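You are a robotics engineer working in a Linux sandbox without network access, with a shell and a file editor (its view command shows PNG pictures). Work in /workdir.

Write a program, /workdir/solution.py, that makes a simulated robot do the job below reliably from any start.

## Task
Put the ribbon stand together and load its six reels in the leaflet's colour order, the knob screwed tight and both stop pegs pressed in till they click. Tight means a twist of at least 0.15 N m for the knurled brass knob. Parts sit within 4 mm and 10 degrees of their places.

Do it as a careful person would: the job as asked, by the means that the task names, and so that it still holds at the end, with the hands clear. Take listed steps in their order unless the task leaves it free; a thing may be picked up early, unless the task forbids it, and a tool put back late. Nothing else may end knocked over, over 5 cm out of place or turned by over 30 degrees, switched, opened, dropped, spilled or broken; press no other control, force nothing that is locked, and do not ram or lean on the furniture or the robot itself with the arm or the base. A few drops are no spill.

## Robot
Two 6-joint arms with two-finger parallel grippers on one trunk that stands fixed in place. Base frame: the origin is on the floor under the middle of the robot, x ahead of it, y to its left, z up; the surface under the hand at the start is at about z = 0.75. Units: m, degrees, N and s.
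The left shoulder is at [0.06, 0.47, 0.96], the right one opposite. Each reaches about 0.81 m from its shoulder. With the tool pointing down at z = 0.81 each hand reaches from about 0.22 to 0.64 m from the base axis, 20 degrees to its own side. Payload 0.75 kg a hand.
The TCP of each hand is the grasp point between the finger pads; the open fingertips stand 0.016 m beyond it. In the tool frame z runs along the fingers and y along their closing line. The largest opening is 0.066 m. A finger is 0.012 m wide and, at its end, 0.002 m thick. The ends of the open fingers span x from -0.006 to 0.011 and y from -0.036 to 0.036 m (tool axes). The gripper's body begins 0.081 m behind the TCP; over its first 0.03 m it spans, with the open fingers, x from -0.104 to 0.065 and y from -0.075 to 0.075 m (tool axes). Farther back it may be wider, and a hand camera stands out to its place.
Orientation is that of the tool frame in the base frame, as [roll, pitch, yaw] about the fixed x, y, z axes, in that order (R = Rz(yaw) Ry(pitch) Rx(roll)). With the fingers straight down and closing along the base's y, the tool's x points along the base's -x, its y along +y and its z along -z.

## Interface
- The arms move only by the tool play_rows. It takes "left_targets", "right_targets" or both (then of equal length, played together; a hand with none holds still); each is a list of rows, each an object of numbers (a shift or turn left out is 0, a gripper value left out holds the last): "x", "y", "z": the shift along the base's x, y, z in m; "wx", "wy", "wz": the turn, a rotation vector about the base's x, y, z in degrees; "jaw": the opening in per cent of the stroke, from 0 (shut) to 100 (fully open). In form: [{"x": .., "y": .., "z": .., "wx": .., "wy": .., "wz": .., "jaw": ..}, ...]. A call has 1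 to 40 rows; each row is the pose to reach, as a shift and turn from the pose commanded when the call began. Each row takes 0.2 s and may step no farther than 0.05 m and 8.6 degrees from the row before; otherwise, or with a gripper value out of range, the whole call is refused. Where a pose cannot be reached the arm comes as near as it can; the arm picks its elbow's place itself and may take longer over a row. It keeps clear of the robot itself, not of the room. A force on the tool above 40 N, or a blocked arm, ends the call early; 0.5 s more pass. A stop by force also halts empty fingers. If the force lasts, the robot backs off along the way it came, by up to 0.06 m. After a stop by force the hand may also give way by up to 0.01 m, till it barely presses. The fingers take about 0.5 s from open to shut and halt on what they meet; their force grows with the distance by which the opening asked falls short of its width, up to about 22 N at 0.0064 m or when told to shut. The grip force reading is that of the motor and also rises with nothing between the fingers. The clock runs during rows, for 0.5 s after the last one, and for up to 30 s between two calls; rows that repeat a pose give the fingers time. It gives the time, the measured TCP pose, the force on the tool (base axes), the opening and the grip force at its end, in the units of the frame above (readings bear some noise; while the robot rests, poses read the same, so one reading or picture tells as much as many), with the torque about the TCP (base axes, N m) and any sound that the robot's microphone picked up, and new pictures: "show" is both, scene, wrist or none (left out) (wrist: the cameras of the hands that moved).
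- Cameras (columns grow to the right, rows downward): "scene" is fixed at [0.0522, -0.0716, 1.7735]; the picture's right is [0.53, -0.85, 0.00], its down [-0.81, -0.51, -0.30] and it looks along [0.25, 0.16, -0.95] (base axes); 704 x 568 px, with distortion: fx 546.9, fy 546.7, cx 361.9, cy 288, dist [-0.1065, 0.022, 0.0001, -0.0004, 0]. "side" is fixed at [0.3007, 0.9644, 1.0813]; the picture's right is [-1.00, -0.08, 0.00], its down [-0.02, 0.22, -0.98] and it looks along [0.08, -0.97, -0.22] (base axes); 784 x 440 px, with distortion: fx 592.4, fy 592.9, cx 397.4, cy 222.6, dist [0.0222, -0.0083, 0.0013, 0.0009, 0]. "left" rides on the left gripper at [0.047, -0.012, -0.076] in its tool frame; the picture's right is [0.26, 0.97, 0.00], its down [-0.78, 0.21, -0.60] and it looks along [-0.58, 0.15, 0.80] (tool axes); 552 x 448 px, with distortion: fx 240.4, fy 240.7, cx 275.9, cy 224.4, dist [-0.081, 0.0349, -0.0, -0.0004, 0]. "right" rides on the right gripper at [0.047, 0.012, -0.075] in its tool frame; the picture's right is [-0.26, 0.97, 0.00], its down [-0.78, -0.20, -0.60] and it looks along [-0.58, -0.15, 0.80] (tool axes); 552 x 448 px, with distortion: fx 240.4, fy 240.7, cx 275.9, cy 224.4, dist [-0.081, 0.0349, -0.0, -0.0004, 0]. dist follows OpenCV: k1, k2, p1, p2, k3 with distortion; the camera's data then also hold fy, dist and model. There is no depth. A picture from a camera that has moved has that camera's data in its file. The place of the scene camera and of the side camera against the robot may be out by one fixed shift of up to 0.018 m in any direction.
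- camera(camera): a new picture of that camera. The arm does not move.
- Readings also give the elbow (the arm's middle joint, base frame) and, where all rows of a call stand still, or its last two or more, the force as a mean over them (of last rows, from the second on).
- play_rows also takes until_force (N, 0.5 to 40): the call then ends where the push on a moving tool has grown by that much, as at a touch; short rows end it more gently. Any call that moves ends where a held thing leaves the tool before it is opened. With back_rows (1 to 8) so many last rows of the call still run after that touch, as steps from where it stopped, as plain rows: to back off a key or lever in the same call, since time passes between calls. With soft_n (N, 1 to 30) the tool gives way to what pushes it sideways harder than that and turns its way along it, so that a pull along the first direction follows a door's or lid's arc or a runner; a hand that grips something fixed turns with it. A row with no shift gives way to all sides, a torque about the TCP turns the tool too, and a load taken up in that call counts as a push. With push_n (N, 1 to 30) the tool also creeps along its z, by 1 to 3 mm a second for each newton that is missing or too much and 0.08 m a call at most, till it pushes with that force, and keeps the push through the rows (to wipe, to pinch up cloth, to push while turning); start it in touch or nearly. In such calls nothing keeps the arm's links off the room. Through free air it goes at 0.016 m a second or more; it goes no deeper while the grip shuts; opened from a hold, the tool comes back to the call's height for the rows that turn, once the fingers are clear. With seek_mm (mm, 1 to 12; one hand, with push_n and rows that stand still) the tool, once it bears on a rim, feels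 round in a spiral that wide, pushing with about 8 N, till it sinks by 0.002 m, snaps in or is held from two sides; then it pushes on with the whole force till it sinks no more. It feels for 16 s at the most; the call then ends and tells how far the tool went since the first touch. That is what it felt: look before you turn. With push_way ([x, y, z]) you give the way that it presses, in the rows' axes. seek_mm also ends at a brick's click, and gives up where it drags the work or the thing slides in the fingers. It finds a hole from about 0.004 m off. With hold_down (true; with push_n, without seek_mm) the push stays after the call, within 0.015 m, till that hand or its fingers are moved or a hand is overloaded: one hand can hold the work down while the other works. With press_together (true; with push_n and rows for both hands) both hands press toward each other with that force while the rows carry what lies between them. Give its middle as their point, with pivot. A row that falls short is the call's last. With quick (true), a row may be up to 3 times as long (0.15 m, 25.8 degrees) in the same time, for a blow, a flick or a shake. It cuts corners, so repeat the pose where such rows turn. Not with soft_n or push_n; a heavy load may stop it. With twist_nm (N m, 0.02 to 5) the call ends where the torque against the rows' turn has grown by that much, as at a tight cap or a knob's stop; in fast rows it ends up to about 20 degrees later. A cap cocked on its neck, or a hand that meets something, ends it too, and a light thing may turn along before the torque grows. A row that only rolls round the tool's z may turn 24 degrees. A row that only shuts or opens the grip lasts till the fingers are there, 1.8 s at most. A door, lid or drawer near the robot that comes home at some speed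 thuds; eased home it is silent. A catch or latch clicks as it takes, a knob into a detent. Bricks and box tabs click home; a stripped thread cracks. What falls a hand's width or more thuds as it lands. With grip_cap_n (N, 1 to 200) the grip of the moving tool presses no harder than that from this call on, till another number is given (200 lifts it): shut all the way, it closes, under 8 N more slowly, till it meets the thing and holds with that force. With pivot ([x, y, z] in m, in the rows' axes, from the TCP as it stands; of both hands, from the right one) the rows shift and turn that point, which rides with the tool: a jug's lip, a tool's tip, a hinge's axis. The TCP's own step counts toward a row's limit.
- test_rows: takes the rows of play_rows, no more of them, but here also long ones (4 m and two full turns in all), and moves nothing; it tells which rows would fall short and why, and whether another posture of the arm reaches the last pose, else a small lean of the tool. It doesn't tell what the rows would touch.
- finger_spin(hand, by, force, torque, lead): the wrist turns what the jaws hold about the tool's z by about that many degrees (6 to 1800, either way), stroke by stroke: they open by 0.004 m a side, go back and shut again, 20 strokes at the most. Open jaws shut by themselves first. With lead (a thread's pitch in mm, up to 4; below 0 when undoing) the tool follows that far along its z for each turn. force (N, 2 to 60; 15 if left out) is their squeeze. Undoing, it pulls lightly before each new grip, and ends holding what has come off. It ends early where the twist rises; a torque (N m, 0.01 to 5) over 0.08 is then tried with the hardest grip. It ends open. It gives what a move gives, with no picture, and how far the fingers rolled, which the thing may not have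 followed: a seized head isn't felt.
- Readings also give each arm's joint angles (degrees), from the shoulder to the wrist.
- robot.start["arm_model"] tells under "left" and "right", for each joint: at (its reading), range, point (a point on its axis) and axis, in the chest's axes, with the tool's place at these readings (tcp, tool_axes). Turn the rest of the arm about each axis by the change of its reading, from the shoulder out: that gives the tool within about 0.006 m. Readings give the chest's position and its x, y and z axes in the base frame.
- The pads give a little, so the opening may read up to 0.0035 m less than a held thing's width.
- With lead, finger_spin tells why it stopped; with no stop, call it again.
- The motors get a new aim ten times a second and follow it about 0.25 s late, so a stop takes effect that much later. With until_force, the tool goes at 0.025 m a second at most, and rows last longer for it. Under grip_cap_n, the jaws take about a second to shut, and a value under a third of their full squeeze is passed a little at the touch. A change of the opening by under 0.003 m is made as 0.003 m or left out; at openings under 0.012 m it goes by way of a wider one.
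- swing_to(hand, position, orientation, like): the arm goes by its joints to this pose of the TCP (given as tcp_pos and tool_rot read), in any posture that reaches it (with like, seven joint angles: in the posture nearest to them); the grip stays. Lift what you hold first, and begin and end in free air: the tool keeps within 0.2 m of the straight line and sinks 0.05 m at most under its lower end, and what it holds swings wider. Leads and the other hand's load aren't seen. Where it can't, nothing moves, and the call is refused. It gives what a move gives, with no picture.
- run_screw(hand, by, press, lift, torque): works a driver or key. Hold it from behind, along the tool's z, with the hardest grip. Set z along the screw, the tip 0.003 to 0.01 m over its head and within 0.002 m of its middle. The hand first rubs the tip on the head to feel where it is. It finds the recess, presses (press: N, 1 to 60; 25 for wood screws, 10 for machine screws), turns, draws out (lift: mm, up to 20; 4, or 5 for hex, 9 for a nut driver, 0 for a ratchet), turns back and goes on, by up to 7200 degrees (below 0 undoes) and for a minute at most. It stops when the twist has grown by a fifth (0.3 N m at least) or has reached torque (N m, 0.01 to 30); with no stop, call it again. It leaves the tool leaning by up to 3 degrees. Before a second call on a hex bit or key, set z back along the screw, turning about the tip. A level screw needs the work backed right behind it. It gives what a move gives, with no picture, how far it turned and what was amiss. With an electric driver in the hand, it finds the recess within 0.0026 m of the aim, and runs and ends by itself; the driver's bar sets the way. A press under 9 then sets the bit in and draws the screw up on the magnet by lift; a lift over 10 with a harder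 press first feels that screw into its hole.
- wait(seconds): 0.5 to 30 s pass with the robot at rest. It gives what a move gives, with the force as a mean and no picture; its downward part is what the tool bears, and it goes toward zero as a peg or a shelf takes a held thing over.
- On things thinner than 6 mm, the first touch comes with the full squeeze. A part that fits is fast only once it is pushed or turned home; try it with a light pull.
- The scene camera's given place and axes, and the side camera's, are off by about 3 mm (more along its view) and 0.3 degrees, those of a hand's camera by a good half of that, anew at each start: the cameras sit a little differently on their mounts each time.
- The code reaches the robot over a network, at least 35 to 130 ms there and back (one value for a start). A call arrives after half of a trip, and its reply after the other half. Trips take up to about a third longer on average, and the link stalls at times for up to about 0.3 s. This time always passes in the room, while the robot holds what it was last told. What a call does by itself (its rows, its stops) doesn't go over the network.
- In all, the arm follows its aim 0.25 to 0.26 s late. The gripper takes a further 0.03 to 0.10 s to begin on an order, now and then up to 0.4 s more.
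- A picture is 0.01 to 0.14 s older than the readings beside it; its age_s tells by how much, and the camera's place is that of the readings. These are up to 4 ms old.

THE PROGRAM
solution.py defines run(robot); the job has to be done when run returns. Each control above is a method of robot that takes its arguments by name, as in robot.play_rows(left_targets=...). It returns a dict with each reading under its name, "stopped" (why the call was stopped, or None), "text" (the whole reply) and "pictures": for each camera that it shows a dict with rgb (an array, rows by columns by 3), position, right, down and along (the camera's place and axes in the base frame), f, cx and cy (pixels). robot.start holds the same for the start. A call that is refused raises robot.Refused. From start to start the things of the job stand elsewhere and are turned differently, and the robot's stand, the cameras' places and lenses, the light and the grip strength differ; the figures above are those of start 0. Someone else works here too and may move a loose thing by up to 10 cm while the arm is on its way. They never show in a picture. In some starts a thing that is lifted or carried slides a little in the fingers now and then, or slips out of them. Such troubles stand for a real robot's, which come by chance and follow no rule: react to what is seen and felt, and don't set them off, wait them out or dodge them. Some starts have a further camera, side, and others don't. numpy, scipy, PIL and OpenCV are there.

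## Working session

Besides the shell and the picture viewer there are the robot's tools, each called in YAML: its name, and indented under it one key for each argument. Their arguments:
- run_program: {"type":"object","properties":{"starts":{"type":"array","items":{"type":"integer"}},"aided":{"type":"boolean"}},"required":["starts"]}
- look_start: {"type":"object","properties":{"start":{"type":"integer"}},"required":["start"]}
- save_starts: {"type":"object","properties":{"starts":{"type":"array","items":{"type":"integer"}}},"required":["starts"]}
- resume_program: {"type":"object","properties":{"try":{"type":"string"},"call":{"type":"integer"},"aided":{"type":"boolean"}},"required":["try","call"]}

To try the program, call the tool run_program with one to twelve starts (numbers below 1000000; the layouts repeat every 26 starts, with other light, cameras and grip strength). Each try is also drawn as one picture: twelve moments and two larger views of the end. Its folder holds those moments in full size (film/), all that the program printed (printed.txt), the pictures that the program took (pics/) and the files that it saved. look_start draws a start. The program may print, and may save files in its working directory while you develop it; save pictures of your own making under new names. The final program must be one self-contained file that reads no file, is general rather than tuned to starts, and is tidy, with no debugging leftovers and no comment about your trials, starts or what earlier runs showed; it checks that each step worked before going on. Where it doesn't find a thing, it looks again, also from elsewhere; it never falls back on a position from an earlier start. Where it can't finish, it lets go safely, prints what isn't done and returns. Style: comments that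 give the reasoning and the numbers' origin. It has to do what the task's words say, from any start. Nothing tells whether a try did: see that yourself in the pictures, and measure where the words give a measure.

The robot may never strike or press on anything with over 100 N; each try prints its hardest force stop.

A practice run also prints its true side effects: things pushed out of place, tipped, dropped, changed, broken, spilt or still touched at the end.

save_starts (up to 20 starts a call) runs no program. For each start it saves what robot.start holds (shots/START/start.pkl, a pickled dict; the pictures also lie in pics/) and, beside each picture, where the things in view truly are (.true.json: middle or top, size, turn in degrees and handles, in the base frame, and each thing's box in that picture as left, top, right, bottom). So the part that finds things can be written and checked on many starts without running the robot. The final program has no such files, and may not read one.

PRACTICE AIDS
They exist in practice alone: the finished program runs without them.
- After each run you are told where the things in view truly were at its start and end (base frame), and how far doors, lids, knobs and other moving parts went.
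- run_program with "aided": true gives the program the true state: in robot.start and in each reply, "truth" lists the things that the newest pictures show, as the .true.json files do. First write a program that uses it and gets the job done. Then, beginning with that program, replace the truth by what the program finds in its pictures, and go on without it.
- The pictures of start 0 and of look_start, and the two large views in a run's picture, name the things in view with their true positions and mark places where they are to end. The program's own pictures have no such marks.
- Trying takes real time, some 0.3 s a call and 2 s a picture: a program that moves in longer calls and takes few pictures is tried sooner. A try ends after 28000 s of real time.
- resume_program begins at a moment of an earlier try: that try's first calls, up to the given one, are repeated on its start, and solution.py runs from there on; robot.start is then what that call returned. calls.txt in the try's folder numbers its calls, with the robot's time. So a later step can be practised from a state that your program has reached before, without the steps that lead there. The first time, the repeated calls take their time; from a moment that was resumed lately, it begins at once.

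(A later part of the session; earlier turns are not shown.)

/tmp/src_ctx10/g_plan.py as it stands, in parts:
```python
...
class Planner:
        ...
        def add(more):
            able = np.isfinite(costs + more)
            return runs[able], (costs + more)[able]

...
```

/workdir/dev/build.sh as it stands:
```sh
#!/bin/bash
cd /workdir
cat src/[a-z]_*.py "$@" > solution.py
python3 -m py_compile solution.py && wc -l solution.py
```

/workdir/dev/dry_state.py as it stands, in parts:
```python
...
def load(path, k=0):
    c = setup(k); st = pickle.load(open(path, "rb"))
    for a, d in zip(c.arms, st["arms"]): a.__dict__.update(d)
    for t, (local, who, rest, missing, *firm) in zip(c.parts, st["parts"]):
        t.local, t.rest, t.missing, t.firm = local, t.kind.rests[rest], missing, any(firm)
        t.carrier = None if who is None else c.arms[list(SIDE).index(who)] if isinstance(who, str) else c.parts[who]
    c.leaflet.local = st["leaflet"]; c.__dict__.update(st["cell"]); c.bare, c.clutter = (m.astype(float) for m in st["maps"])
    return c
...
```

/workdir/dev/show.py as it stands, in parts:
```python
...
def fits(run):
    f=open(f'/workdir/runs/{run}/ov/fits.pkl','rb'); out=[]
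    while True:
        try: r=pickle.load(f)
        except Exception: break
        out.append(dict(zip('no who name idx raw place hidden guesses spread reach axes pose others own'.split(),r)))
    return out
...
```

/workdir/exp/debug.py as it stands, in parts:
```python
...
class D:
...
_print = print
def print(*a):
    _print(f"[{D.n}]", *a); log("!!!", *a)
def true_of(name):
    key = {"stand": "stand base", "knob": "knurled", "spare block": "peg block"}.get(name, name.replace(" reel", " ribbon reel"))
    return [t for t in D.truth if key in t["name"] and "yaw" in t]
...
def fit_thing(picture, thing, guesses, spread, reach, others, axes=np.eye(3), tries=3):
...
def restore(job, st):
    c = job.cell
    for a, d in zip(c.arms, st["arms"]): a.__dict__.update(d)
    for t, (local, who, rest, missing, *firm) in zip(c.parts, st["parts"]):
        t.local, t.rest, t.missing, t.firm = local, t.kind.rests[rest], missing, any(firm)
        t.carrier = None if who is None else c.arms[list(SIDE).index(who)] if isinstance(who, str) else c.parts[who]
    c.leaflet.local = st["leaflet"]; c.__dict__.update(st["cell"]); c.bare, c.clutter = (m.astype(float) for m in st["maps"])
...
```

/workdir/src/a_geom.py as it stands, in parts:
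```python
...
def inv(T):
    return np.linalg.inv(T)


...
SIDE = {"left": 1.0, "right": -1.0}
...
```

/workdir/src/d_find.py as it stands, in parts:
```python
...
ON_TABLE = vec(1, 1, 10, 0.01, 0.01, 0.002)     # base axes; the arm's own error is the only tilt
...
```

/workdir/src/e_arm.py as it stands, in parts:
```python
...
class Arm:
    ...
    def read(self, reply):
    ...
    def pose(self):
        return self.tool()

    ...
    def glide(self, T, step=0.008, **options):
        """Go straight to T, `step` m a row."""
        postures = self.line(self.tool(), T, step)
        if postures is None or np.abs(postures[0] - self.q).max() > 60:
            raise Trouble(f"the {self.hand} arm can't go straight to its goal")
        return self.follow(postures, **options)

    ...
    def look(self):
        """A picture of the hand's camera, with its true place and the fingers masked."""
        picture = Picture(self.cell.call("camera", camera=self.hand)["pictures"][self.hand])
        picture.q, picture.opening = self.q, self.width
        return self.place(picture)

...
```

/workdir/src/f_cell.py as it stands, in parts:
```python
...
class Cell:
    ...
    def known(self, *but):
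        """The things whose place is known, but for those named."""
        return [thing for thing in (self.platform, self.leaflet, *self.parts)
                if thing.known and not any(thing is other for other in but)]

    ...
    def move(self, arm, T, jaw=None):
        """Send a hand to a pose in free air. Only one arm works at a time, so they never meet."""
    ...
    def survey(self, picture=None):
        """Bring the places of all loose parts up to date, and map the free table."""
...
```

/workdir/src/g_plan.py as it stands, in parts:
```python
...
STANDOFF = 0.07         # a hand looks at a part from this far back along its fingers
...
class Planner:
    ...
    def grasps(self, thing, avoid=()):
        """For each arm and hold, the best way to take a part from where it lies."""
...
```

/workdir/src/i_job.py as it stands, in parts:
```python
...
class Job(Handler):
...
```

```bash
cd /workdir; cat src/d_find.py; grep -n "def \|^class " src/b_fit.py src/a_geom.py
```

```text
# ---------------------------------------------------------------------------
# Finding parts: a blob of the right colour and size seen from above, then a fit of its edges.
# ---------------------------------------------------------------------------
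GRID = 0.002
CELLS = np.stack(np.meshgrid(np.arange(0.16, 0.80, GRID), np.arange(-0.50, 0.70, GRID), [TABLE], indexing="ij"),
                 -1)[:, :, 0]      # all of the table that a hand can reach

# How far a fit may stray from its guess: turns (degrees) about x, y, z and shifts (m) along them.
ON_TABLE = vec(1, 1, 10, 0.01, 0.01, 0.002)     # base axes; the arm's own error is the only tilt
ROUGH = vec(6, 6, 10, 0.03, 0.03, 0.03)         # base axes, before the arm's offsets are known
IN_HAND = vec(2, 6, 2, 0.003, 0.001, 0.003)     # tool axes; the pads set all but the turn about y


def cell_of(points):
    index = np.rint((points[..., :2] - CELLS[0, 0, :2]) / GRID).astype(int)
    return tuple(np.moveaxis(np.clip(index, 0, np.array(CELLS.shape[:2]) - 1), -1, 0))


def top_view(picture, height):
    """The picture's colours on the level plane `height` above the table, and where it shows that plane."""
    seen = apply(inv(picture.place), CELLS + height * UP)
    pixels = picture.project(seen)
    # Past 58 degrees off its axis the lens model folds back into the picture.
    shown = picture.shows(pixels) & (np.hypot(seen[..., 0], seen[..., 1]) < 1.6 * seen[..., 2])
    return picture.sample(picture.soft, pixels), shown


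def table_colour(pictures):
    """The commonest colour between the two arms."""
    middle = (np.abs(CELLS[..., 0] - 0.45) < 0.15) & (np.abs(CELLS[..., 1]) < 0.3)
    views = [top_view(picture, 0.0) for picture in pictures]
    return np.median(np.vstack([colours[shown & middle] for colours, shown in views]), axis=0)


def tones(colours, table):
    r, g, b = np.moveaxis(np.log(colours / table + 0.02), -1, 0)
    return np.stack([r - g, b - g, (r + g + b) / 3], -1).astype(np.float32)


def likeness(tone, colour):
    """From 0 to 1. Cameras differ in saturation, so strong colours get more leeway; shadows halve the light."""
    best = 0.0
    for a, b, v in TONES[colour]:
        hue = ((tone[..., 0] - a) ** 2 + (tone[..., 1] - b) ** 2) / (0.07 + 0.27 * math.hypot(a, b)) ** 2
        best = np.maximum(best, np.exp(-0.5 * (hue + (tone[..., 2] - v) ** 2 / 0.45 ** 2)))
    return best.astype(np.float32)


def greyness(tone):
    """From 0 to 1: how like the table the hue is, in light or shadow."""
    return np.exp(-0.5 * (tone[..., 0] ** 2 + tone[..., 1] ** 2) / 0.11 ** 2)


def bare_cells(picture):
    """The cells that are lit, and those of them that have the table's hue."""
    colours, shown = top_view(picture, 0.0)
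    tone = tones(cv2.GaussianBlur(colours, (0, 0), 1.0), picture.table)
    lit = shown & (tone[..., 2] > -1.0)
    return lit, lit & (greyness(tone) > 0.3)


def table_top(picture):
    """The job's own table, as wide as its large bare patches reach. The next table bears other people's things."""
    # Nearer and farther, the platform and the wall are as grey as the table and run on past its end.
    middle = np.abs(CELLS[..., 0] - 0.4) < 0.14
    patches, _ = ndimage.label(ndimage.binary_opening(bare_cells(picture)[1] & middle, iterations=3))
    sizes = np.bincount(patches.ravel())
    across = CELLS[(patches > 0) & (sizes[patches] >= min(sizes[1:].max(), 0.03 / GRID ** 2)), 1]
    return (CELLS[..., 1] >= across.min()) & (CELLS[..., 1] <= across.max())


def rectangle(length, width, yaw, size):
    offsets = np.arange(-size, size + 1) * GRID
    u, v = np.moveaxis(np.stack(np.meshgrid(offsets, offsets, indexing="ij"), -1) @ rot_z(yaw)[:2, :2], -1, 0)
    return (np.clip((length / 2 - np.abs(u)) / GRID + 0.5, 0, 1) * np.clip((width / 2 - np.abs(v)) / GRID + 0.5, 0, 1))


def blobs(like, ground, length, width, allowed, count):
    """The best places (x, y, yaw, score) for a rectangle that is `like` inside and has `ground` around it."""
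    size = int((math.hypot(length, width) / 2 + 0.012) / GRID)
    yaws = np.arange(0, 180, min(30.0, math.degrees(0.016 / length))) if length > 1.2 * width else [0.0]
    score, best_yaw = np.zeros_like(like), np.zeros_like(like)
    for yaw in yaws:
        inside = rectangle(length, width, yaw, size)
        around = rectangle(length + 0.02, width + 0.02, yaw, size) - rectangle(length + 0.008, width + 0.008, yaw, size)
        response = cv2.filter2D(like, -1, inside / inside.sum() - around / around.sum())
        response *= 0.3 + 0.7 * cv2.filter2D(ground, -1, around / around.sum())
        best_yaw[response > score] = yaw
        score = np.maximum(score, response)
    tops = (score == ndimage.maximum_filter(score, 15)) & allowed & (score > max(0.1, 0.4 * score[allowed].max(initial=0)))
    order = np.argsort(-score[tops])[:count]
    return np.column_stack([CELLS[tops][:, :2], best_yaw[tops], score[tops]])[order]


def covered(picture, things, height=0.0):
    """The cells (at that height) that the things hide in the picture."""
    points = (CELLS[::2, ::2] + height * UP).reshape(-1, 3)
    hidden = np.zeros(len(points), bool)
    for thing in things:
        hidden |= thing.shape.hides(apply(inv(thing.pose), picture.place[:3, 3]), apply(inv(thing.pose), points))
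    hidden = hidden.reshape(CELLS[::2, ::2].shape[:2]).astype(np.uint8)
    return cv2.resize(hidden, CELLS.shape[1::-1], interpolation=cv2.INTER_NEAREST) > 0


def fit_part(picture, shape, guess, spread, reach=0.0, bodies=(), axes=np.eye(3), tries=3):
    """Fit a shape near its guessed pose, which may be `reach` m out. The fit's `pose` is in the base frame.

    `spread` is given in `axes`; `bodies` are the other things, as (shape, pose).
    """
    X = inv(picture.place) @ guess
    share = (guess[:3, :3].T @ axes) ** 2
    spread = np.sqrt(np.concatenate([share @ spread[:3] ** 2, share @ spread[3:] ** 2]))
    screens = [(other, inv(picture.place) @ T) for other, T in bodies]
    screens = [(other, Y) for other, Y in screens
               if angle_between(X[:3, 3], Y[:3, 3]) < shape.apparent(X) + other.apparent(Y) + 3.0]
    pixels = min(40.0, reach * picture.f / norm(X[:3, 3]))
    starts = [X] + (slide_search(picture, shape, X, pixels, screens, tries) if pixels > 3 else [])
    reaches = (8, 6, 4, 3, 2, 2) if norm(X[:3, 3]) < picture.f / 1000 else (4, 3, 2, 2)
    fit = max((fit_shape(picture, shape, start, spread, reaches, screens, X) for start in starts),
              key=lambda fit: fit.amount)
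    fit.pose = picture.place @ fit.X
    return fit


def fit_thing(picture, thing, guesses, spread, reach, others, axes=np.eye(3), tries=3):
    """The best fit from several guesses. What it carries goes with each guess; what is `firm` there is fitted with it."""
    firm = [other for other in others if other.rides(thing) and other.firm]
    shape = thing.shape
    if firm:
        shape = Group([(part.shape, inv(thing.pose) @ part.pose) for part in (thing, *firm)])
    fits = [fit_part(picture, shape, guess, spread, reach, [
        (other.shape, guess @ inv(thing.pose) @ other.pose if other.rides(thing) else other.pose)
        for other in others if other not in firm], axes, tries) for guess in guesses]
    return max(fits, key=lambda fit: fit.amount)


def colour_match(picture, thing, T):
    """How much of the part's blob has its colour if it lies at T."""
    length, width, height = thing.rest.blob
    spots = np.stack(np.meshgrid(np.linspace(-0.4, 0.4, 9) * length, np.linspace(-0.4, 0.4, 9) * width, [height]), -1)
    pixels = picture.project(apply(inv(picture.place) @ T @ inv(thing.rest.pose), spots[:, :, 0]))
    shown = picture.shows(pixels)
    like = likeness(tones(picture.sample(picture.soft, pixels), picture.table), thing.colour)
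    return float(like[shown].mean()) if shown.any() else 0.0


def search(picture, thing, others, rests, region, rough=False):
    """The best fit of a part in a region of the cells, clear of the others unless the camera's place is `rough`; or None."""
    best = None
    for rest in rests:
        length, width, height = rest.blob
        colours, shown = top_view(picture, height)
        tone = tones(colours, picture.table)
        allowed = shown & region & ~covered(picture, [other for other in others if not (rough or other.rides(thing))], height)
        like = likeness(tone, thing.colour) * shown
        for x, y, yaw, score in blobs(like, greyness(tone), length, width, allowed, 3):
            fit = fit_thing(picture, thing, rest.at(x, y, yaw + np.array(rest.turns)), ROUGH if rough else ON_TABLE,
                            0.012, others, tries=2)
            fit.rest, fit.merit = rest, fit.share * math.sqrt(score)
            if fit.share > thing.kind.share and (best is None or fit.merit > best.merit):
                best = fit
    return best


# The leaflet is an A3 sheet on a desk that slopes at 60 degrees; its origin is the middle of its lower
# edge, 6 mm above the table. Its view from above is drawn to 0.635 of full size, the label toward the reader.
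LEAFLET_SLOPE, PANEL, PANEL_SCALE = 59.5, vec(0.0998, 0.045, 0.0), 0.635
PANEL_HEIGHT = 0.006 + PANEL[1] * math.sin(math.radians(LEAFLET_SLOPE))


def leaflet_shape():
    shape = Shape(0.005).box((-0.212, -0.005, -0.2), (0.212, 0.3, 0.0), "card", edges=False)
    shape.patch((0, 0.1485, 0), (0.21, 0, 0), (0, 0.1485, 0), UP, -LIGHTER)
    shape.patch(PANEL, (0.069, 0, 0), (0, 0.033, 0), UP, LIGHTER)
    return shape


LEAFLET = Kind(leaflet_shape())


def read_leaflet(picture):
    """The six colours as drawn from the stand's -x end to its +x end, and the sheet's pose; or None."""
    colours, shown = top_view(picture, PANEL_HEIGHT)
    tone = tones(colours, picture.table)
    maps = np.dstack([cv2.GaussianBlur(likeness(tone, colour) * shown, (0, 0), 1.5) for colour in RIBBONS])
    places = PANEL_SCALE * np.concatenate([-vec(*REEL_PLACES[::-1]), REEL_PLACES])
    best = (0.0,)
    for yaw in np.arange(-135.0, -44.0, 2.0):
        shifts = np.outer(places / GRID, heading(yaw))
        stack = np.array([np.roll(maps, (-round(dx), -round(dy)), (0, 1)) for dx, dy, _ in shifts])
        score = np.sqrt(stack.max(0)).sum(-1) + np.sqrt(stack.max(-1)).sum(0)
        i, j = np.unravel_index(score.argmax(), score.shape)
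        best = max(best, (score[i, j], yaw, i, j, stack[:, i, j]), key=lambda entry: entry[0])
    _, yaw, i, j, match = best
    slots, order = linear_sum_assignment(-match)
    if np.sort(match[slots, order])[1] < 0.15:
        return None
    # The short row gives the yaw to some 8 degrees; the sheet's edges give it better.
    turns = [rot_z(yaw + more) @ rot_x(LEAFLET_SLOPE) for more in range(-12, 13, 3)]
    fits = [fit_part(picture, LEAFLET.shape, pose(R, CELLS[i, j] + PANEL_HEIGHT * UP - R @ PANEL),
                     vec(0.3, 0.3, 2, 0.01, 0.01, 0.002), 0.015, tries=1) for R in turns]
    return [RIBBONS[k] for k in order], max(fits, key=lambda fit: fit.amount).pose


src/b_fit.py:4:class Picture:
src/b_fit.py:7:    def __init__(self, data):
src/b_fit.py:17:    def showing(self, rgb):
src/b_fit.py:25:    def slopes(self):
src/b_fit.py:31:    def project(self, points):
src/b_fit.py:43:    def rays(self, pixels):
src/b_fit.py:48:    def sample(self, image, pixels):
src/b_fit.py:52:    def shows(self, pixels):
src/b_fit.py:66:def colour_step(inside, outside):
src/b_fit.py:84:class Shape:
src/b_fit.py:87:    def __init__(self, spacing=0.002):
src/b_fit.py:92:    def _add(self, points, along, face_a, face_b, out, solid, step):
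src/b_fit.py:96:    def _between(self, a, b):
src/b_fit.py:100:    def _around(self, axis, radius):
src/b_fit.py:107:    def box(self, low, high, stuff, edges=True):
src/b_fit.py:119:    def rod(self, axis, start, length, radius, stuff, rims=(0, 1), sides=True, rounded=0.0):
src/b_fit.py:131:    def ring(self, centre, axis, facing, radius, step):
src/b_fit.py:137:    def line(self, a, b, face, out, step):
src/b_fit.py:141:    def patch(self, centre, half_a, half_b, face, step):
src/b_fit.py:147:    def distance(self, points):
src/b_fit.py:159:    def size(self):
src/b_fit.py:163:    def apparent(self, X):
src/b_fit.py:168:    def balls(self):
src/b_fit.py:179:    def spans(self, eye, rays):
src/b_fit.py:200:    def hides(self, eye, points):
src/b_fit.py:207:    def edges(self, eye):
src/b_fit.py:238:class Group(Shape):
src/b_fit.py:241:    def __init__(self, bodies):
src/b_fit.py:247:    def spans(self, eye, rays):
src/b_fit.py:252:    def edges(self, eye):
src/b_fit.py:266:def visible_edges(picture, shape, X, screens=()):
src/b_fit.py:293:def edge_profiles(picture, pixels, normal, step, offsets):
src/b_fit.py:303:def twist(X, delta):
src/b_fit.py:308:class Fit:
src/b_fit.py:311:    def __init__(self, X, share=0.0, amount=0.0):
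src/b_fit.py:315:def fit_shape(picture, shape, X, spread, reaches=(8, 5, 3, 2, 2), screens=(), prior=None):
src/b_fit.py:355:def slide_search(picture, shape, X, reach, screens=(), count=1):
src/a_geom.py:22:def vec(*values):
src/a_geom.py:26:def norm(v):
src/a_geom.py:30:def unit(v):
src/a_geom.py:34:def wrap(angle):
src/a_geom.py:38:def heading(angle):
src/a_geom.py:42:def bearing(v):
src/a_geom.py:46:def angle_between(a, b):
src/a_geom.py:50:def rot(rotvec):
src/a_geom.py:54:def rotvec(R):
src/a_geom.py:58:def about(axis, angle):
src/a_geom.py:70:def turn_onto(a, b):
src/a_geom.py:75:def pose(R=None, p=(0, 0, 0)):
src/a_geom.py:82:def inv(T):
src/a_geom.py:86:def apply(T, points):
src/a_geom.py:90:def shifted(T, shift):
src/a_geom.py:94:def turned(T, R, pivot=(0, 0, 0)):
src/a_geom.py:100:def between(A, B, share):
src/a_geom.py:105:def gap(A, B):
src/a_geom.py:110:def frame(z, x):
src/a_geom.py:129:def shoulder(hand):
src/a_geom.py:133:def forward(hand, q):
src/a_geom.py:144:def inverse(hand, T):
src/a_geom.py:149:    def arccos(x):
```

```bash
cd /workdir; cat exp/debug.py; cat exp/p5.py; cat exp/k2.py; ls runs/046_start86/ov | tail -30
```

```text
# ======================= development only: logging, overlays, resume =======================
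import pickle, os, sys, time, traceback
np.set_printoptions(precision=1, suppress=True, linewidth=200)
class D:
    n = 0; t = 0.0; k = 0; truth = []; job = None; pics = {}; log = None; last = None
def log(*a):
    D.log.write(f"{D.n:4d} {D.t:6.1f} " + " ".join(str(x) for x in a) + "\n"); D.log.flush()
_print = print
def print(*a):
    _print(f"[{D.n}]", *a); log("!!!", *a)
def true_of(name):
    key = {"stand": "stand base", "knob": "knurled", "spare block": "peg block"}.get(name, name.replace(" reel", " ribbon reel"))
    return [t for t in D.truth if key in t["name"] and "yaw" in t]
def true_rel(name):
    s = true_of("stand"); out = []
    for t in true_of(name):
        if name == "stand" or not s: out.append(f"{t['centre']} y{t['yaw']:.0f} t{t['tilt']}")
        else:
            S = pose(rot_z(s[0]["yaw"]), (*s[0]["centre"][:2], TABLE)); out.append(f"{apply(inv(S), t['centre'])*1000} y{wrap(t['yaw']-s[0]['yaw']):.0f} t{t['tilt']}")
    return " ".join(out)
_call = Cell.call
def call(self, control, **kw):
    try: r = _call(self, control, **kw)
    except Refusal as e:
        log("REFUSED", str(e)[:200]); raise
    D.n += 1; D.t = r.get("t", D.t); D.last = r if "left_ft_force" in r else D.last
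    if r.get("pictures") and r.get("truth"): D.truth = r["truth"]
    extra = [l[:160] for l in r["text"].split("\n") if not l.startswith(("t:", "left_", "right_", "chest", "stops so far", "left joints", "right joints", "taken", "truth"))]
    if extra and control != "camera": log("  >>", control, extra)
    return r
Cell.call = call
_pic_init = Picture.__init__
def pic_init(self, data):
    _pic_init(self, data); self.no = D.n; self.raw = {k: v for k, v in data.items() if k != "rgb"}
Picture.__init__ = pic_init
_fit_thing = fit_thing
def fit_thing(picture, thing, guesses, spread, reach, others, axes=np.eye(3), tries=3):
    fit = _fit_thing(picture, thing, guesses, spread, reach, others, axes, tries)
    who = sys._getframe(1).f_code.co_name
    if who not in ("search", "landmarks", "survey") or (who == "survey" and fit.share < 0.6):
        G = guesses[0]
        log(f"    fit {who} {thing.name} pic {picture.no} share {fit.share:.2f} n {fit.amount:.0f} off", (fit.pose - G)[:3, 3] * 1000, rotvec(fit.pose[:3, :3] @ G[:3, :3].T))
        pickle.dump((picture.no, who, thing.name, D.job.cell.parts.index(thing), picture.raw, picture.place, np.packbits(picture.hidden), list(guesses), spread, reach, axes, fit.pose,
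                     [(D.job.cell.parts.index(o) if o in D.job.cell.parts else -1, o.pose, o.rides(thing) * (1 + o.firm)) for o in others], thing.pose), D.fits)
        D.fits.flush()
        if picture.no not in D.pics:
            D.pics[picture.no] = 1; cv2.imwrite(f"ov/{picture.no:04d}.png", picture.rgb.astype(np.uint8)[:, :, ::-1])
    return fit
def wrap_method(cls, name, before=None, after=None):
    old = getattr(cls, name)
    def new(self, *a, **k):
        if before: before(self, *a, **k)
        n = D.n; r = old(self, *a, **k)
        if after: after(self, r, D.n - n, *a, **k)
        return r
    setattr(cls, name, new)
def desc(g):
    T = g.site @ inv(g.hold.part); return f"{g.arm.hand} tilt {angle_between(T[:3,2],-UP):.0f} cost {g.cost:.1f} at {g.site[:3,3]*1000} final {g.hold.final}"
def rel(cell, part): 
    r = inv(cell.stand.pose) @ part.pose; return f"{r[:3,3]*1000} z{r[:3,2]*57.3} x{r[:3,0]*57.3}"
def force(a): return np.array(D.last.get(a.hand + "_ft_force", [0, 0, 0]))
wrap_method(Arm, "settle", after=lambda s, r, n, T, tip=GRIP, *a, **k: log("  settle", r, n, (apply(s.pose, tip) - apply(T, tip)) * 1000, f"{gap(s.pose,T)[1]:.1f}", "q", s.q))
wrap_method(Arm, "roll", after=lambda s, r, n, *a, **k: log("  roll", f"q6 {s.q[5]:.0f} lag {s.aim[5]-s.q[5]:.1f} tq", s.torque[2], "F", force(s), "w", s.width, s.pose[:3, 3] * 1000))
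wrap_method(Arm, "travel", after=lambda s, r, n, goal, *a, **k: log("  travel", s.hand, n, "miss", (s.pose - s.tool(goal))[:3, 3] * 1000, "q", s.q))
wrap_method(Arm, "set_jaw", after=lambda s, r, n, *a, **k: log("  jaw", a, s.width))
def played(s, r, n, *a, **k):
    if k.get("push_way"):
        p = D.job.cell.held(s); log("  push", k["push_n"], s.pose[:3, 3] * 1000, "F", force(s), "tip", apply(inv(D.job.cell.bar.pose) @ p.pose, PEG_TIP) * 1000 - (0, 0, 6) if p else "")
    if k.get("twist_nm"): log("  wind", k.get("push_n"), f"q6 {s.q[5]:.0f} tq", s.torque[2], "F", force(s), "w", s.width, apply(s.pose, KNOB_HOLD[:3, 3]) * 1000, f"h {D.job.cell.knob.local[2,3]*1000:.1f}")
wrap_method(Arm, "play", after=played)
def regripped(s, r, n, a):
    t = true_of("stand"); log("  regrip", f"stand {s.cell.stand.pose[:3,3]*1000} {s.cell.stand.yaw():.1f}", "knob in tool", (inv(a.pose) @ s.cell.knob.pose)[:3, 3] * 1000, "TRUE", true_rel("knob"), true_rel("stand"))
wrap_method(Job, "regrip", after=regripped)
wrap_method(Handler, "pick", before=lambda s, p, g: log("PICK", p.name, desc(g)),
            after=lambda s, r, n, p, g: log("  held", p.name, g.arm.width, (p.local - g.hold.part)[:3, 3] * 1000, rotvec(p.local[:3, :3] @ g.hold.part[:3, :3].T)))
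wrap_method(Handler, "slide_stand", before=lambda s, g, site: log("SLIDE", desc(g), "steps", len(site), "to", site[-1, :3, 3] * 1000, f"{bearing(site[-1,:3,0]):.0f} from {s.cell.stand.yaw():.0f}"),
            after=lambda s, r, n, g, site: log("  slid", s.cell.stand.pose[:3, 3] * 1000, f"{s.cell.stand.yaw():.0f}"))
wrap_method(Handler, "put_down", before=lambda s, a, site: log("PUT", s.cell.held(a).name, site[:3, 3] * 1000, f"{bearing(site[:3,0]):.0f}"))
def sighted(s, r, n, a, *x):
    p = s.cell.held(a)
    if p: log("  sight", p.name, rel(s.cell, p), "TRUE", true_rel(p.name))
wrap_method(Job, "sight", after=lambda s, r, n, a, *x: sys._getframe(2).f_code.co_name != "sight_end" and sighted(s, r, n, a))
wrap_method(Job, "sight_end", after=sighted)
wrap_method(Job, "seen_on_stand", after=lambda s, r, n, pic, p, *a: log("  on stand", p.name, r[:3, 3] * 1000, f"yaw {bearing(r[:3,0]):.1f}", "TRUE", true_rel(p.name)))
def tip_at(s, tip):
    if s.cell.knob.firm: return (apply(inv(s.cell.bar.pose) @ s.pose, tip) * 1000 - (0, 0, 6))
    return apply(inv(s.cell.stand.pose) @ s.pose, tip) * 1000 - (0, 0, 141)
def true_peg(s):
    if not (D.truth and D.peg_truth): return ""
    D.truth = s.cell.robot.camera(camera=s.hand)["truth"]; D.n += 1
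    return "TRUE " + true_rel("stop peg") + " bar " + true_rel("cross bar")
D.peg_truth = False
wrap_method(Arm, "feel", after=lambda s, r, n, T, tip, d, *w: log("  felt", r, tip_at(s, tip), "F", force(s), true_peg(s)))
wrap_method(Arm, "press", after=lambda s, r, n, tip, f, q=None: log("  pressed", f, tip_at(s, tip), "F", force(s), "tq", s.torque[2], f"w {s.width*1000:.1f}", s.cell.clicks))
wrap_method(Job, "press_home", after=lambda s, r, n, a, *x: log("  home", r, true_peg(a)))
def surveyed(c, r, n, *a):
    bad = []
    for p in c.parts:
        ts = true_of(p.name)
        if p.carrier is None and not p.known: bad.append(p.name + " unknown")
        elif p.carrier is None and ts:
            d = min(norm((p.pose[:3, 3] - t["centre"])[:2]) for t in ts)
            if d > 0.012: bad.append(f"{p.name} off {d*1000:.0f}")
    log("survey", bad)
wrap_method(Cell, "survey", after=surveyed)
wrap_method(Cell, "find", after=lambda c, r, n, pic, p: log("    find", p.name, r, p.pose[:3, 3] * 1000 if r else "", p.kind.rests.index(p.rest), "pic", pic.no))
wrap_method(Cell, "calibrate", after=lambda c, r, n: log("calibrated", [a.offset for a in c.arms], [(a.mount - a.given_mount)[:3, 3] * 1000 for a in c.arms], c.order))
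def dump(job, steps):
    c = job.cell; who = lambda t: None if t.carrier is None else t.carrier.hand if isinstance(t.carrier, Arm) else c.parts.index(t.carrier)
    pickle.dump(dict(arms=[{k: getattr(a, k) for k in ("offset", "table", "bias", "aim", "given_mount", "mount", "way_out", "q", "width")} for a in c.arms],
                     parts=[(t.local, who(t), t.kind.rests.index(t.rest), t.missing, t.firm) for t in c.parts], leaflet=c.leaflet.local,
                     cell={k: getattr(c, k) for k in ("order", "scene_error")}, maps=(c.bare.astype(np.float16), c.clutter.astype(np.float16)), left=len(steps)), open(f"ov/state_{D.n:04d}.pkl", "wb"))
def restore(job, st):
    c = job.cell
    for a, d in zip(c.arms, st["arms"]): a.__dict__.update(d)
    for t, (local, who, rest, missing, *firm) in zip(c.parts, st["parts"]):
        t.local, t.rest, t.missing, t.firm = local, t.kind.rests[rest], missing, any(firm)
        t.carrier = None if who is None else c.arms[list(SIDE).index(who)] if isinstance(who, str) else c.parts[who]
    c.leaflet.local = st["leaflet"]; c.__dict__.update(st["cell"]); c.bare, c.clutter = (m.astype(float) for m in st["maps"])
wrap_method(Job, "do", before=lambda s, steps: (log("=== STEP", steps[0].name, f"cpu {time.process_time():.0f}"), dump(s, steps)))
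_job_init = Job.__init__
def job_init(self, cell):
    _job_init(self, cell); D.job = self
Job.__init__ = job_init
_run = run
def run(robot):
    os.makedirs("ov", exist_ok=True); D.log = open("log.txt", "w"); D.fits = open("ov/fits.pkl", "wb"); D.truth = robot.start.get("truth", [])
    try:
        if robot.start.get("t", 1) == 0: return _run(robot)
        st = pickle.load(open("/workdir/v/state.pkl", "rb")); D.n = st["call"] + 3
        robot.start = robot.wait(seconds=0.5); robot.start["pictures"] = {h: robot.camera(camera=h)["pictures"][h] for h in SIDE}
        job = Job(Cell(robot)); restore(job, st); steps = job.steps()[-st["left"]:]
        for _ in range(st.get("count", 99)):
            if steps: job.attempt(steps[0].name, partial(job.do, steps), st.get("tries", 7)); steps.pop(0)
    except Exception:
        log(traceback.format_exc()); _print(traceback.format_exc()[-600:])
    finally:
        if robot.start.get("truth"):
            D.truth = robot.camera(camera="scene")["truth"]
            with suppress(Exception):
                b = true_of("cross bar")[0]; B = pose(rot_z(true_of("stand")[0]["yaw"]), b["centre"]); B = pose(rot_z(b["yaw"] + 180 * (abs(wrap(b["yaw"] - bearing(B[:3, 0]))) > 90)), b["centre"])
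                log("END", [round(apply(inv(B), true_of(c + " reel")[0]["centre"])[0] * 1000, 1) for c in D.job.cell.order], [apply(inv(B), p["centre"]) * 1000 for p in true_of("stop peg")], true_rel("knob"), true_rel("cross bar"))
        _print(f"calls {D.n} t {D.t:.0f} cpu {time.process_time():.0f}")

def run(robot):
    os.makedirs("ov", exist_ok=True); D.log = open("log.txt", "w"); D.fits = open("ov/fits.pkl", "wb"); D.truth = robot.start.get("truth", [])
    job = Job(Cell(robot)); cell = job.cell; cell.calibrate(); cell.require(); g = np.random.default_rng(int(1e4 * cell.bar.pose[0, 3]))
    for part in [cell.bar, cell.knob, *cell.pegs, *list(cell.reels.values())[:4]]:
        for k in range(3 if part in (cell.bar, cell.knob) else 1):
            try:
                cell.survey()
                if not part.known or not job.planner.grasps(part): break
                gr = job.planner.grasps(part)[0]; arm = gr.arm; job.pick(part, gr); h = g.uniform(0.08, 0.17)
                T = shifted(arm.pose, (TABLE + h - part.pose[2, 3]) * UP); tilt = g.uniform(0, 35) if part.kind in (REEL, PEG) else g.uniform(-5, 5)
                T = T @ turned(np.eye(4), rot_y(tilt), GRIP)
                arm.glide(T, 0.02); at = part.pose[:3, 3]; arm.set_jaw(arm.width + 0.008); arm.set_jaw(0.066); robot.wait(seconds=2); D.n += 1
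                part.lose(); cell.scene_picture()
                t = min(true_of(part.name), key=lambda t: norm((at - t["centre"])[:2]), default=None)
                _print(part.name, f"h {h:.2f} tilt {tilt:.0f}:", "gone" if t is None else f"went {1000*norm((at - t['centre'])[:2]):.0f} z {t['centre'][2]} t {t['tilt']}")
                if t is None or abs(t["centre"][2] - TABLE - part.rest.pose[2, 3]) > 0.0012 or part.kind is KNOB and t["tilt"] > 10: break
            except Trouble as t:
                print(t); job.recover(); break
    cell.survey(); dump(job, job.steps()); _print("calls", D.n)

def run(robot):
    os.makedirs("ov", exist_ok=True); D.log = open("log.txt", "w"); D.fits = open("ov/fits.pkl", "wb")
    st = pickle.load(open("/workdir/runs/043_start56/ov/state_0074.pkl", "rb"))
    robot.start = robot.wait(seconds=0.5); robot.start["pictures"] = {h: robot.camera(camera=h)["pictures"][h] for h in SIDE}
    job = Job(Cell(robot)); keep = [(a.q, a.aim, a.width) for a in job.cell.arms]; restore(job, st)
    for a, k in zip(job.cell.arms, keep): a.q, a.aim, a.width = k
    arm = job.cell.arms[0]; a, b = arm.q, vec(65.96, 32.03, 86.22, -1.44, 62.18, -12.83)
    for s0, s1 in ((0, .4), (.4, .55), (.55, .65), (.65, .72), (.72, .8), (.8, .86), (.86, .92)):
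        n = int((s1 - s0) * 20) + 1
        try: arm.follow([a + (b - a) * s for s in np.linspace(s0, s1, n + 1)[1:]], 0.032, rest=0)
        except Trouble as t: _print(t)
        D.truth = robot.camera(camera="scene")["truth"]
        _print(s1, arm.pose[:3, 3] * 1000, true_rel("stand"))
0033.png
0039.png
0047.png
0058.png
0064.png
0070.png
0080.png
0086.png
0096.png
0106.png
0110.png
0120.png
0131.png
0135.png
0141.png
0150.png
0154.png
0160.png
0170.png
0174.png
0180.png
0190.png
0196.png
0202.png
fits.pkl
state_0209.pkl
```

```bash
cd /workdir; cat > exp/k3.py <<'EOF'

def resumed(robot, path):
    os.makedirs("ov", exist_ok=True); D.log = open("log.txt", "w"); D.fits = open("ov/fits.pkl", "wb")
    st = pickle.load(open(path, "rb"))
    robot.start = robot.wait(seconds=0.5); robot.start["pictures"] = {h: robot.camera(camera=h)["pictures"][h] for h in SIDE}
    job = Job(Cell(robot)); keep = [(a.q, a.aim, a.width) for a in job.cell.arms]; restore(job, st)
    for a, k in zip(job.cell.arms, keep): a.q, a.aim, a.width = k
    return job
def run(robot):
    job = resumed(robot, open("/workdir/v/which.txt").read().strip()); cell = job.cell
    cell.survey()
    for part in (cell.knob, cell.bar):
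        _print(part.name, part.known, part.pose[:3, 3] * 1000, true_of(part.name))
        gs = job.planner.grasps(part) if part.known else []
        seen = set()
        for g in gs:
            T = g.site @ inv(g.hold.part); tilt = round(math.degrees(math.asin(T[2, 0])))
            if tilt in seen or len(seen) > 3: continue
            seen.add(tilt)
            cell.move(g.arm, T @ pose(None, (0, 0, -STANDOFF)), part.kind.opening)
            for back in (STANDOFF, 0.03):
                g.arm.glide(T @ pose(None, (0, 0, -back)))
                pic = g.arm.look(); fit_thing(pic, part, [part.pose], ON_TABLE, 0.02, cell.known(part)); _print(part.name, tilt, back, pic.no)
            g.arm.glide(T @ pose(None, (0, 0, -STANDOFF)))
EOF
dev/build.sh exp/debug.py exp/k3.py; echo /workdir/runs/046_start86/ov/state_0209.pkl > v/which.txt; tail -2 runs/046_start86/calls.txt; cat dev/show.py; sed -n 60,146p src/b_fit.py
```

```text
2690 solution.py
208 365.3 s camera
209 365.4 s camera
from lib import *
KINDS=[STAND]+[REEL]*6+[BAR,BLOCK,KNOB,PEG,PEG]
def fits(run):
    f=open(f'/workdir/runs/{run}/ov/fits.pkl','rb'); out=[]
    while True:
        try: r=pickle.load(f)
        except Exception: break
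        out.append(dict(zip('no who name idx raw place hidden guesses spread reach axes pose others own'.split(),r)))
    return out
def picture(run,r):
    rgb=cv2.imread(f'/workdir/runs/{run}/ov/{r["no"]:04d}.png')[:,:,::-1]; P=Picture({**r['raw'],'rgb':rgb}); P.place=r['place']
    P.hidden=np.unpackbits(r['hidden'])[:P.hidden.size].reshape(P.hidden.shape)>0; return P
def bodies(r,T=None):
    T=r['pose'] if T is None else T
    return [(KINDS[i].shape,T@inv(r['own'])@W if rides else W) for i,W,rides in r['others'] if i>=0 and rides<2]
def draw(run,no,zoom=2,box=None,F=None):
    rs=[r for r in (F or fits(run)) if r['no']==no]; P=picture(run,rs[0])
    im=cv2.resize(P.rgb.astype(np.uint8)[:,:,::-1],None,fx=zoom,fy=zoom,interpolation=cv2.INTER_CUBIC); allp=[]
    for k,r in enumerate(rs):
        P=picture(run,r); ic=inv(P.place)
        firm=[(KINDS[i].shape,inv(r['own'])@W) for i,W,rides in r['others'] if rides==2]
        S=Group([(KINDS[r['idx']].shape,np.eye(4))]+firm) if firm else KINDS[r['idx']].shape
        _,px,n,st,w=visible_edges(P,S,ic@r['pose'],[(s,ic@W) for s,W in bodies(r)]); allp.append(px)
        for p in px: cv2.circle(im,tuple(map(int,np.rint((p+0.5)*zoom-0.5))),1 if zoom>2.5 else 0,[(0,255,0),(255,255,0),(255,0,255),(0,255,255)][k%4],-1)
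    if box=='auto':
        p=np.vstack(allp); box=[*np.maximum(p.min(0)-15,0),*(p.max(0)+15)] if len(p) else None
    if box is not None: b=(np.array(box)*zoom).astype(int); im=im[b[1]:b[3],b[0]:b[2]]
    return im
if __name__=='__main__':
    # show.py zoom cols box run:no,no ...
    zoom=float(sys.argv[1]); box=None if sys.argv[3]=='-' else 'auto' if sys.argv[3]=='auto' else eval(sys.argv[3]); ims=[]; tags=[]
    for a in sys.argv[4:]:
        run,nos=a.split(':'); run=glob.glob('/workdir/runs/'+run.replace('_','_start'))[0].split('/')[-1]; F=fits(run)
        for no in nos.split(','): ims.append(draw(run,int(no),zoom,box,F)); tags.append(f'{run[9:]}:{no}')
    mont(ims,int(sys.argv[2]),'/workdir/v/a.png',1.0,tags)
# Red against blue tells wood from the grey table without heeding shadows.
ANY_STEP = vec(0, 0, 0)
LIGHTER = vec(0.45, 0.45, 0.45)
COOLER = vec(-1.0, 0.2, 0.8)


def colour_step(inside, outside):
    if inside == outside:
        return ANY_STEP
    if (inside, outside) == ("beech", "walnut"):
        return -LIGHTER
    if inside == "steel":
        return -COOLER if outside in ("walnut", "beech") else ANY_STEP
    if inside == "brass":
        return vec(-0.3, -0.5, 1.0) if outside == "table" else ANY_STEP
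    if inside in ("walnut", "beech") and outside in ("table", "steel"):
        return COOLER
    return ANY_STEP


# A box from `low` to `high`, or (with `axis`) a round rod between them.
Solid = namedtuple("Solid", "low high stuff axis radius sides rounded", defaults=(None, 0.0, False, 0.0))


class Shape:
    """A part as boxes and round rods along its own axes, with flat marks on their faces."""

    def __init__(self, spacing=0.002):
        self.spacing = spacing
        self.solids = []
        self.fixed = []

    def _add(self, points, along, face_a, face_b, out, solid, step):
        columns = [np.broadcast_to(c, points.shape) for c in (points, along, face_a, face_b, out, step)]
        self.fixed.append(np.column_stack(columns + [np.full(len(points), solid)]))

    def _between(self, a, b):
        count = max(2, int(norm(b - a) / self.spacing))
        return a + np.outer((np.arange(count) + 0.5) / count, b - a)

    def _around(self, axis, radius):
        count = max(20, int(2 * math.pi * radius / self.spacing))
        turn = np.arange(count) * 2 * math.pi / count
        radial = np.zeros((count, 3))
        radial[:, (axis + 1) % 3], radial[:, (axis + 2) % 3] = np.cos(turn), np.sin(turn)
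        return radial, np.cross(np.eye(3)[axis], radial)

    def box(self, low, high, stuff, edges=True):
        ends = np.array([low, high], float)
        self.solids.append(Solid(*ends, stuff))
        for i, j, k in ((0, 1, 2), (1, 2, 0), (2, 0, 1)) if edges else ():
            for a, b in product((0, 1), repeat=2):
                line = ends.copy()
                line[:, j], line[:, k] = ends[a, j], ends[b, k]
                face_a, face_b = np.eye(3)[j] * (2 * a - 1), np.eye(3)[k] * (2 * b - 1)
                self._add(self._between(*line), np.eye(3)[i], face_a, face_b, face_a + face_b,
                          len(self.solids) - 1, ANY_STEP)
        return self

    def rod(self, axis, start, length, radius, stuff, rims=(0, 1), sides=True, rounded=0.0):
        """Rounded rims lie that much further in, and show as an edge only in outline."""
        start = np.array(start, float)
        direction = np.eye(3)[axis]
        self.solids.append(Solid(start, start + length * direction, stuff, axis, radius, sides, rounded))
        radial, along = self._around(axis, radius)
        for end in rims:
            cap = direction * (2 * end - 1)
            points = start + end * length * direction + radius * radial - rounded * (cap + radial)
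            self._add(points, along, cap, radial, cap + radial, len(self.solids) - 1, ANY_STEP)
        return self

    def ring(self, centre, axis, facing, radius, step):
        """A circle drawn on a face; `step` is the change of colour going outward."""
        radial, along = self._around(axis, radius)
        face = facing * np.eye(3)[axis]
        self._add(np.array(centre, float) + radius * radial, along, face, face, radial, -1, step)

    def line(self, a, b, face, out, step):
        """A straight edge drawn on a face; `step` is the change of colour going toward `out`."""
        self._add(self._between(a, b), unit(b - a), face, face, unit(out), -1, step)

    def patch(self, centre, half_a, half_b, face, step):
        """A rectangle drawn on a face."""
        centre, half_a, half_b = (np.array(v, float) for v in (centre, half_a, half_b))
        for out, along in ((half_a, half_b), (-half_a, half_b), (half_b, half_a), (-half_b, half_a)):
            self.line(centre + out - along, centre + out + along, face, out, step)
```

resume_program:
  try: "046_start86"
  call: 209
  aided: true

```text
start 86: the program ran to its end; ended at 407 s after 30 calls; force stops 0; side effects: none; picture: runs/047_start86/film.png
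truly, at the start (base frame, m): ribbon stand base middle [0.444, 0.084, 0.82], turned -91.0 degrees; cross bar middle [0.227, 0.115, 0.758], turned 76.0 degrees; purple ribbon reel middle [0.333, 0.281, 0.762], turned -75.0 degrees; blue ribbon reel middle [0.4, 0.386, 0.762], turned 177.0 degrees; green ribbon reel middle [0.445, -0.083, 0.762], turned 47.0 degrees; yellow ribbon reel middle [0.46, 0.262, 0.762], turned 150.0 degrees; pink ribbon reel middle [0.233, -0.082, 0.762], turned 92.0 degrees; red ribbon reel middle [0.332, -0.139, 0.762], turned -53.0 degrees; knurled brass knob middle [0.32, 0.103, 0.758], turned -50.0 degrees; stop peg middle [0.44, -0.153, 0.756], turned 44.0 degrees; stop peg middle [0.353, 0.039, 0.756], turned 163.0 degrees; peg block middle [0.3, 0.025, 0.758], turned -90.0 degrees; spacer strip middle [0.32, -0.35, 0.754], turned -88.0 degrees; ribbon stand leaflet middle [0.638, 0.102, 0.883], turned -89.0 degrees; purple album page middle [0.495, -0.34, 0.77], turned -89.0 degrees; spacer strip middle [0.32, -0.403, 0.754], turned -91.0 degrees
truly, at the end (base frame, m): ribbon stand base middle [0.444, 0.084, 0.82], turned -91.0 degrees; cross bar middle [0.181, 0.129, 0.76], turned 76.0 degrees; purple ribbon reel middle [0.333, 0.278, 0.762], turned -74.0 degrees; blue ribbon reel middle [0.4, 0.377, 0.762], turned 178.0 degrees; green ribbon reel middle [0.444, -0.084, 0.762], turned 43.0 degrees; yellow ribbon reel middle [0.459, 0.263, 0.762], turned 150.0 degrees; pink ribbon reel middle [0.233, -0.082, 0.762], turned 92.0 degrees; red ribbon reel middle [0.332, -0.139, 0.762], turned -53.0 degrees; knurled brass knob middle [0.296, 0.151, 0.758], turned 106.0 degrees; stop peg middle [0.434, -0.155, 0.757], turned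 -44.0 degrees; stop peg middle [0.269, 0.055, 0.757], turned 87.0 degrees; peg block middle [0.3, 0.025, 0.758], turned -91.0 degrees; album back board middle [0.32, -0.65, 0.788], turned -90.0 degrees; spacer strip middle [0.32, -0.509, 0.754], turned -92.0 degrees; spacer strip middle [0.32, -0.456, 0.754], turned -89.0 degrees; blue album page middle [0.495, -0.65, 0.77], turned -89.0 degrees
knob True [305.6 149.  758.4] [{'name': 'knurled brass knob', 'centre': [0.296, 0.151, 0.758], 'size': [0.023, 0.023, 0.017], 'yaw': 106.0, 'tilt': 180, 'foot_top_z': [0.75, 0.767]}]
knob 0 0.07 5
knob 0 0.03 7
knob -15 0.07 11
knob -15 0.03 13
knob 15 0.07 17
knob 15 0.03 19
knob -30 0.07 24
knob -30 0.03 26
cross bar False [237.6 115.4 877.9] [{'name': 'cross bar', 'centre': [0.181, 0.129, 0.76], 'size': [0.226, 0.02, 0.016], 'yaw': 76.0, 'tilt': 90, 'foot_top_z': [0.75, 0.77]}]
```

```bash
cd /workdir/dev; python3 show.py 5 4 auto 047_86:5,7,11,13,17,19,24,26
```

```text
(no output)
```

View /workdir/v/a.png

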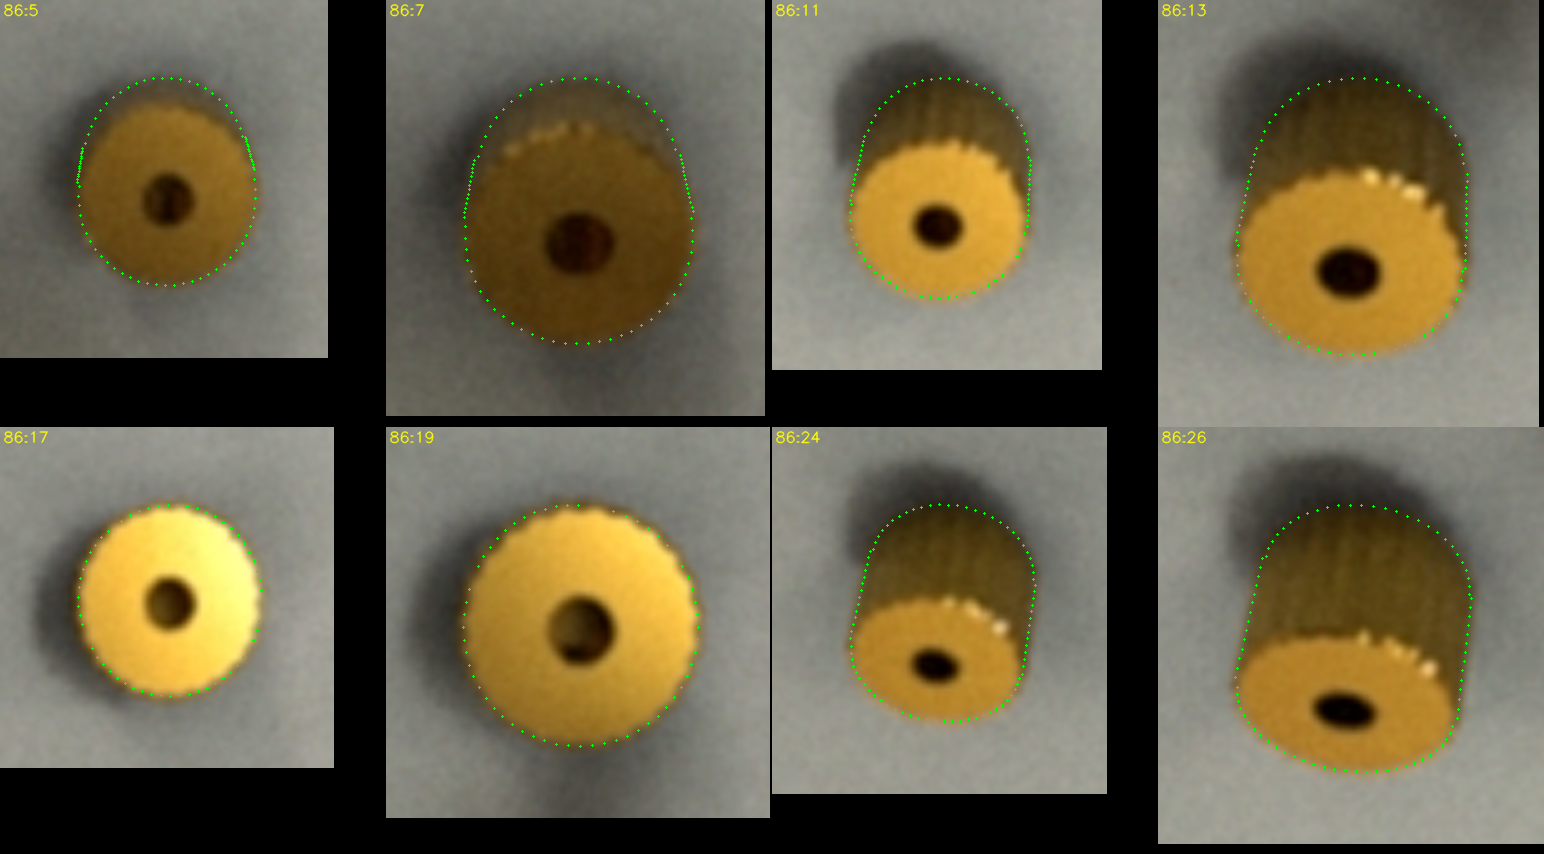

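```bash
cd /workdir; ls runs/047_start86/pics | head -30; ls runs/047_start86/film | head -20
```

```text
242_scene.json
242_scene.png
244_left.json
244_left.png
245_right.json
245_right.png
246_scene.json
246_scene.png
250_left.json
250_left.png
252_left.json
252_left.png
256_left.json
256_left.png
258_left.json
258_left.png
263_left.json
263_left.png
265_left.json
265_left.png
270_left.json
270_left.png
272_left.json
272_left.png
00_0s.png
01_27s.png
02_55s.png
03_102s.png
04_121s.png
05_144s.png
06_179s.png
07_214s.png
08_253s.png
09_298s.png
10_365s.png
11_407s.png
```

```bash
cd /workdir; python3 -c "
import cv2,numpy as np
a=cv2.imread('runs/047_start86/pics/246_scene.png'); b=cv2.imread('runs/047_start86/film/11_407s.png'); print(a.shape,b.shape)
a=cv2.resize(a[250:568,100:500],None,fx=2,fy=2,interpolation=cv2.INTER_CUBIC); b=cv2.resize(b,None,fx=a.shape[0]/b.shape[0],fy=a.shape[0]/b.shape[0])
cv2.imwrite('v/a.png',np.hstack([a,b[:a.shape[0]]]))"
```

```text
(568, 704, 3) (400, 640, 3)
```

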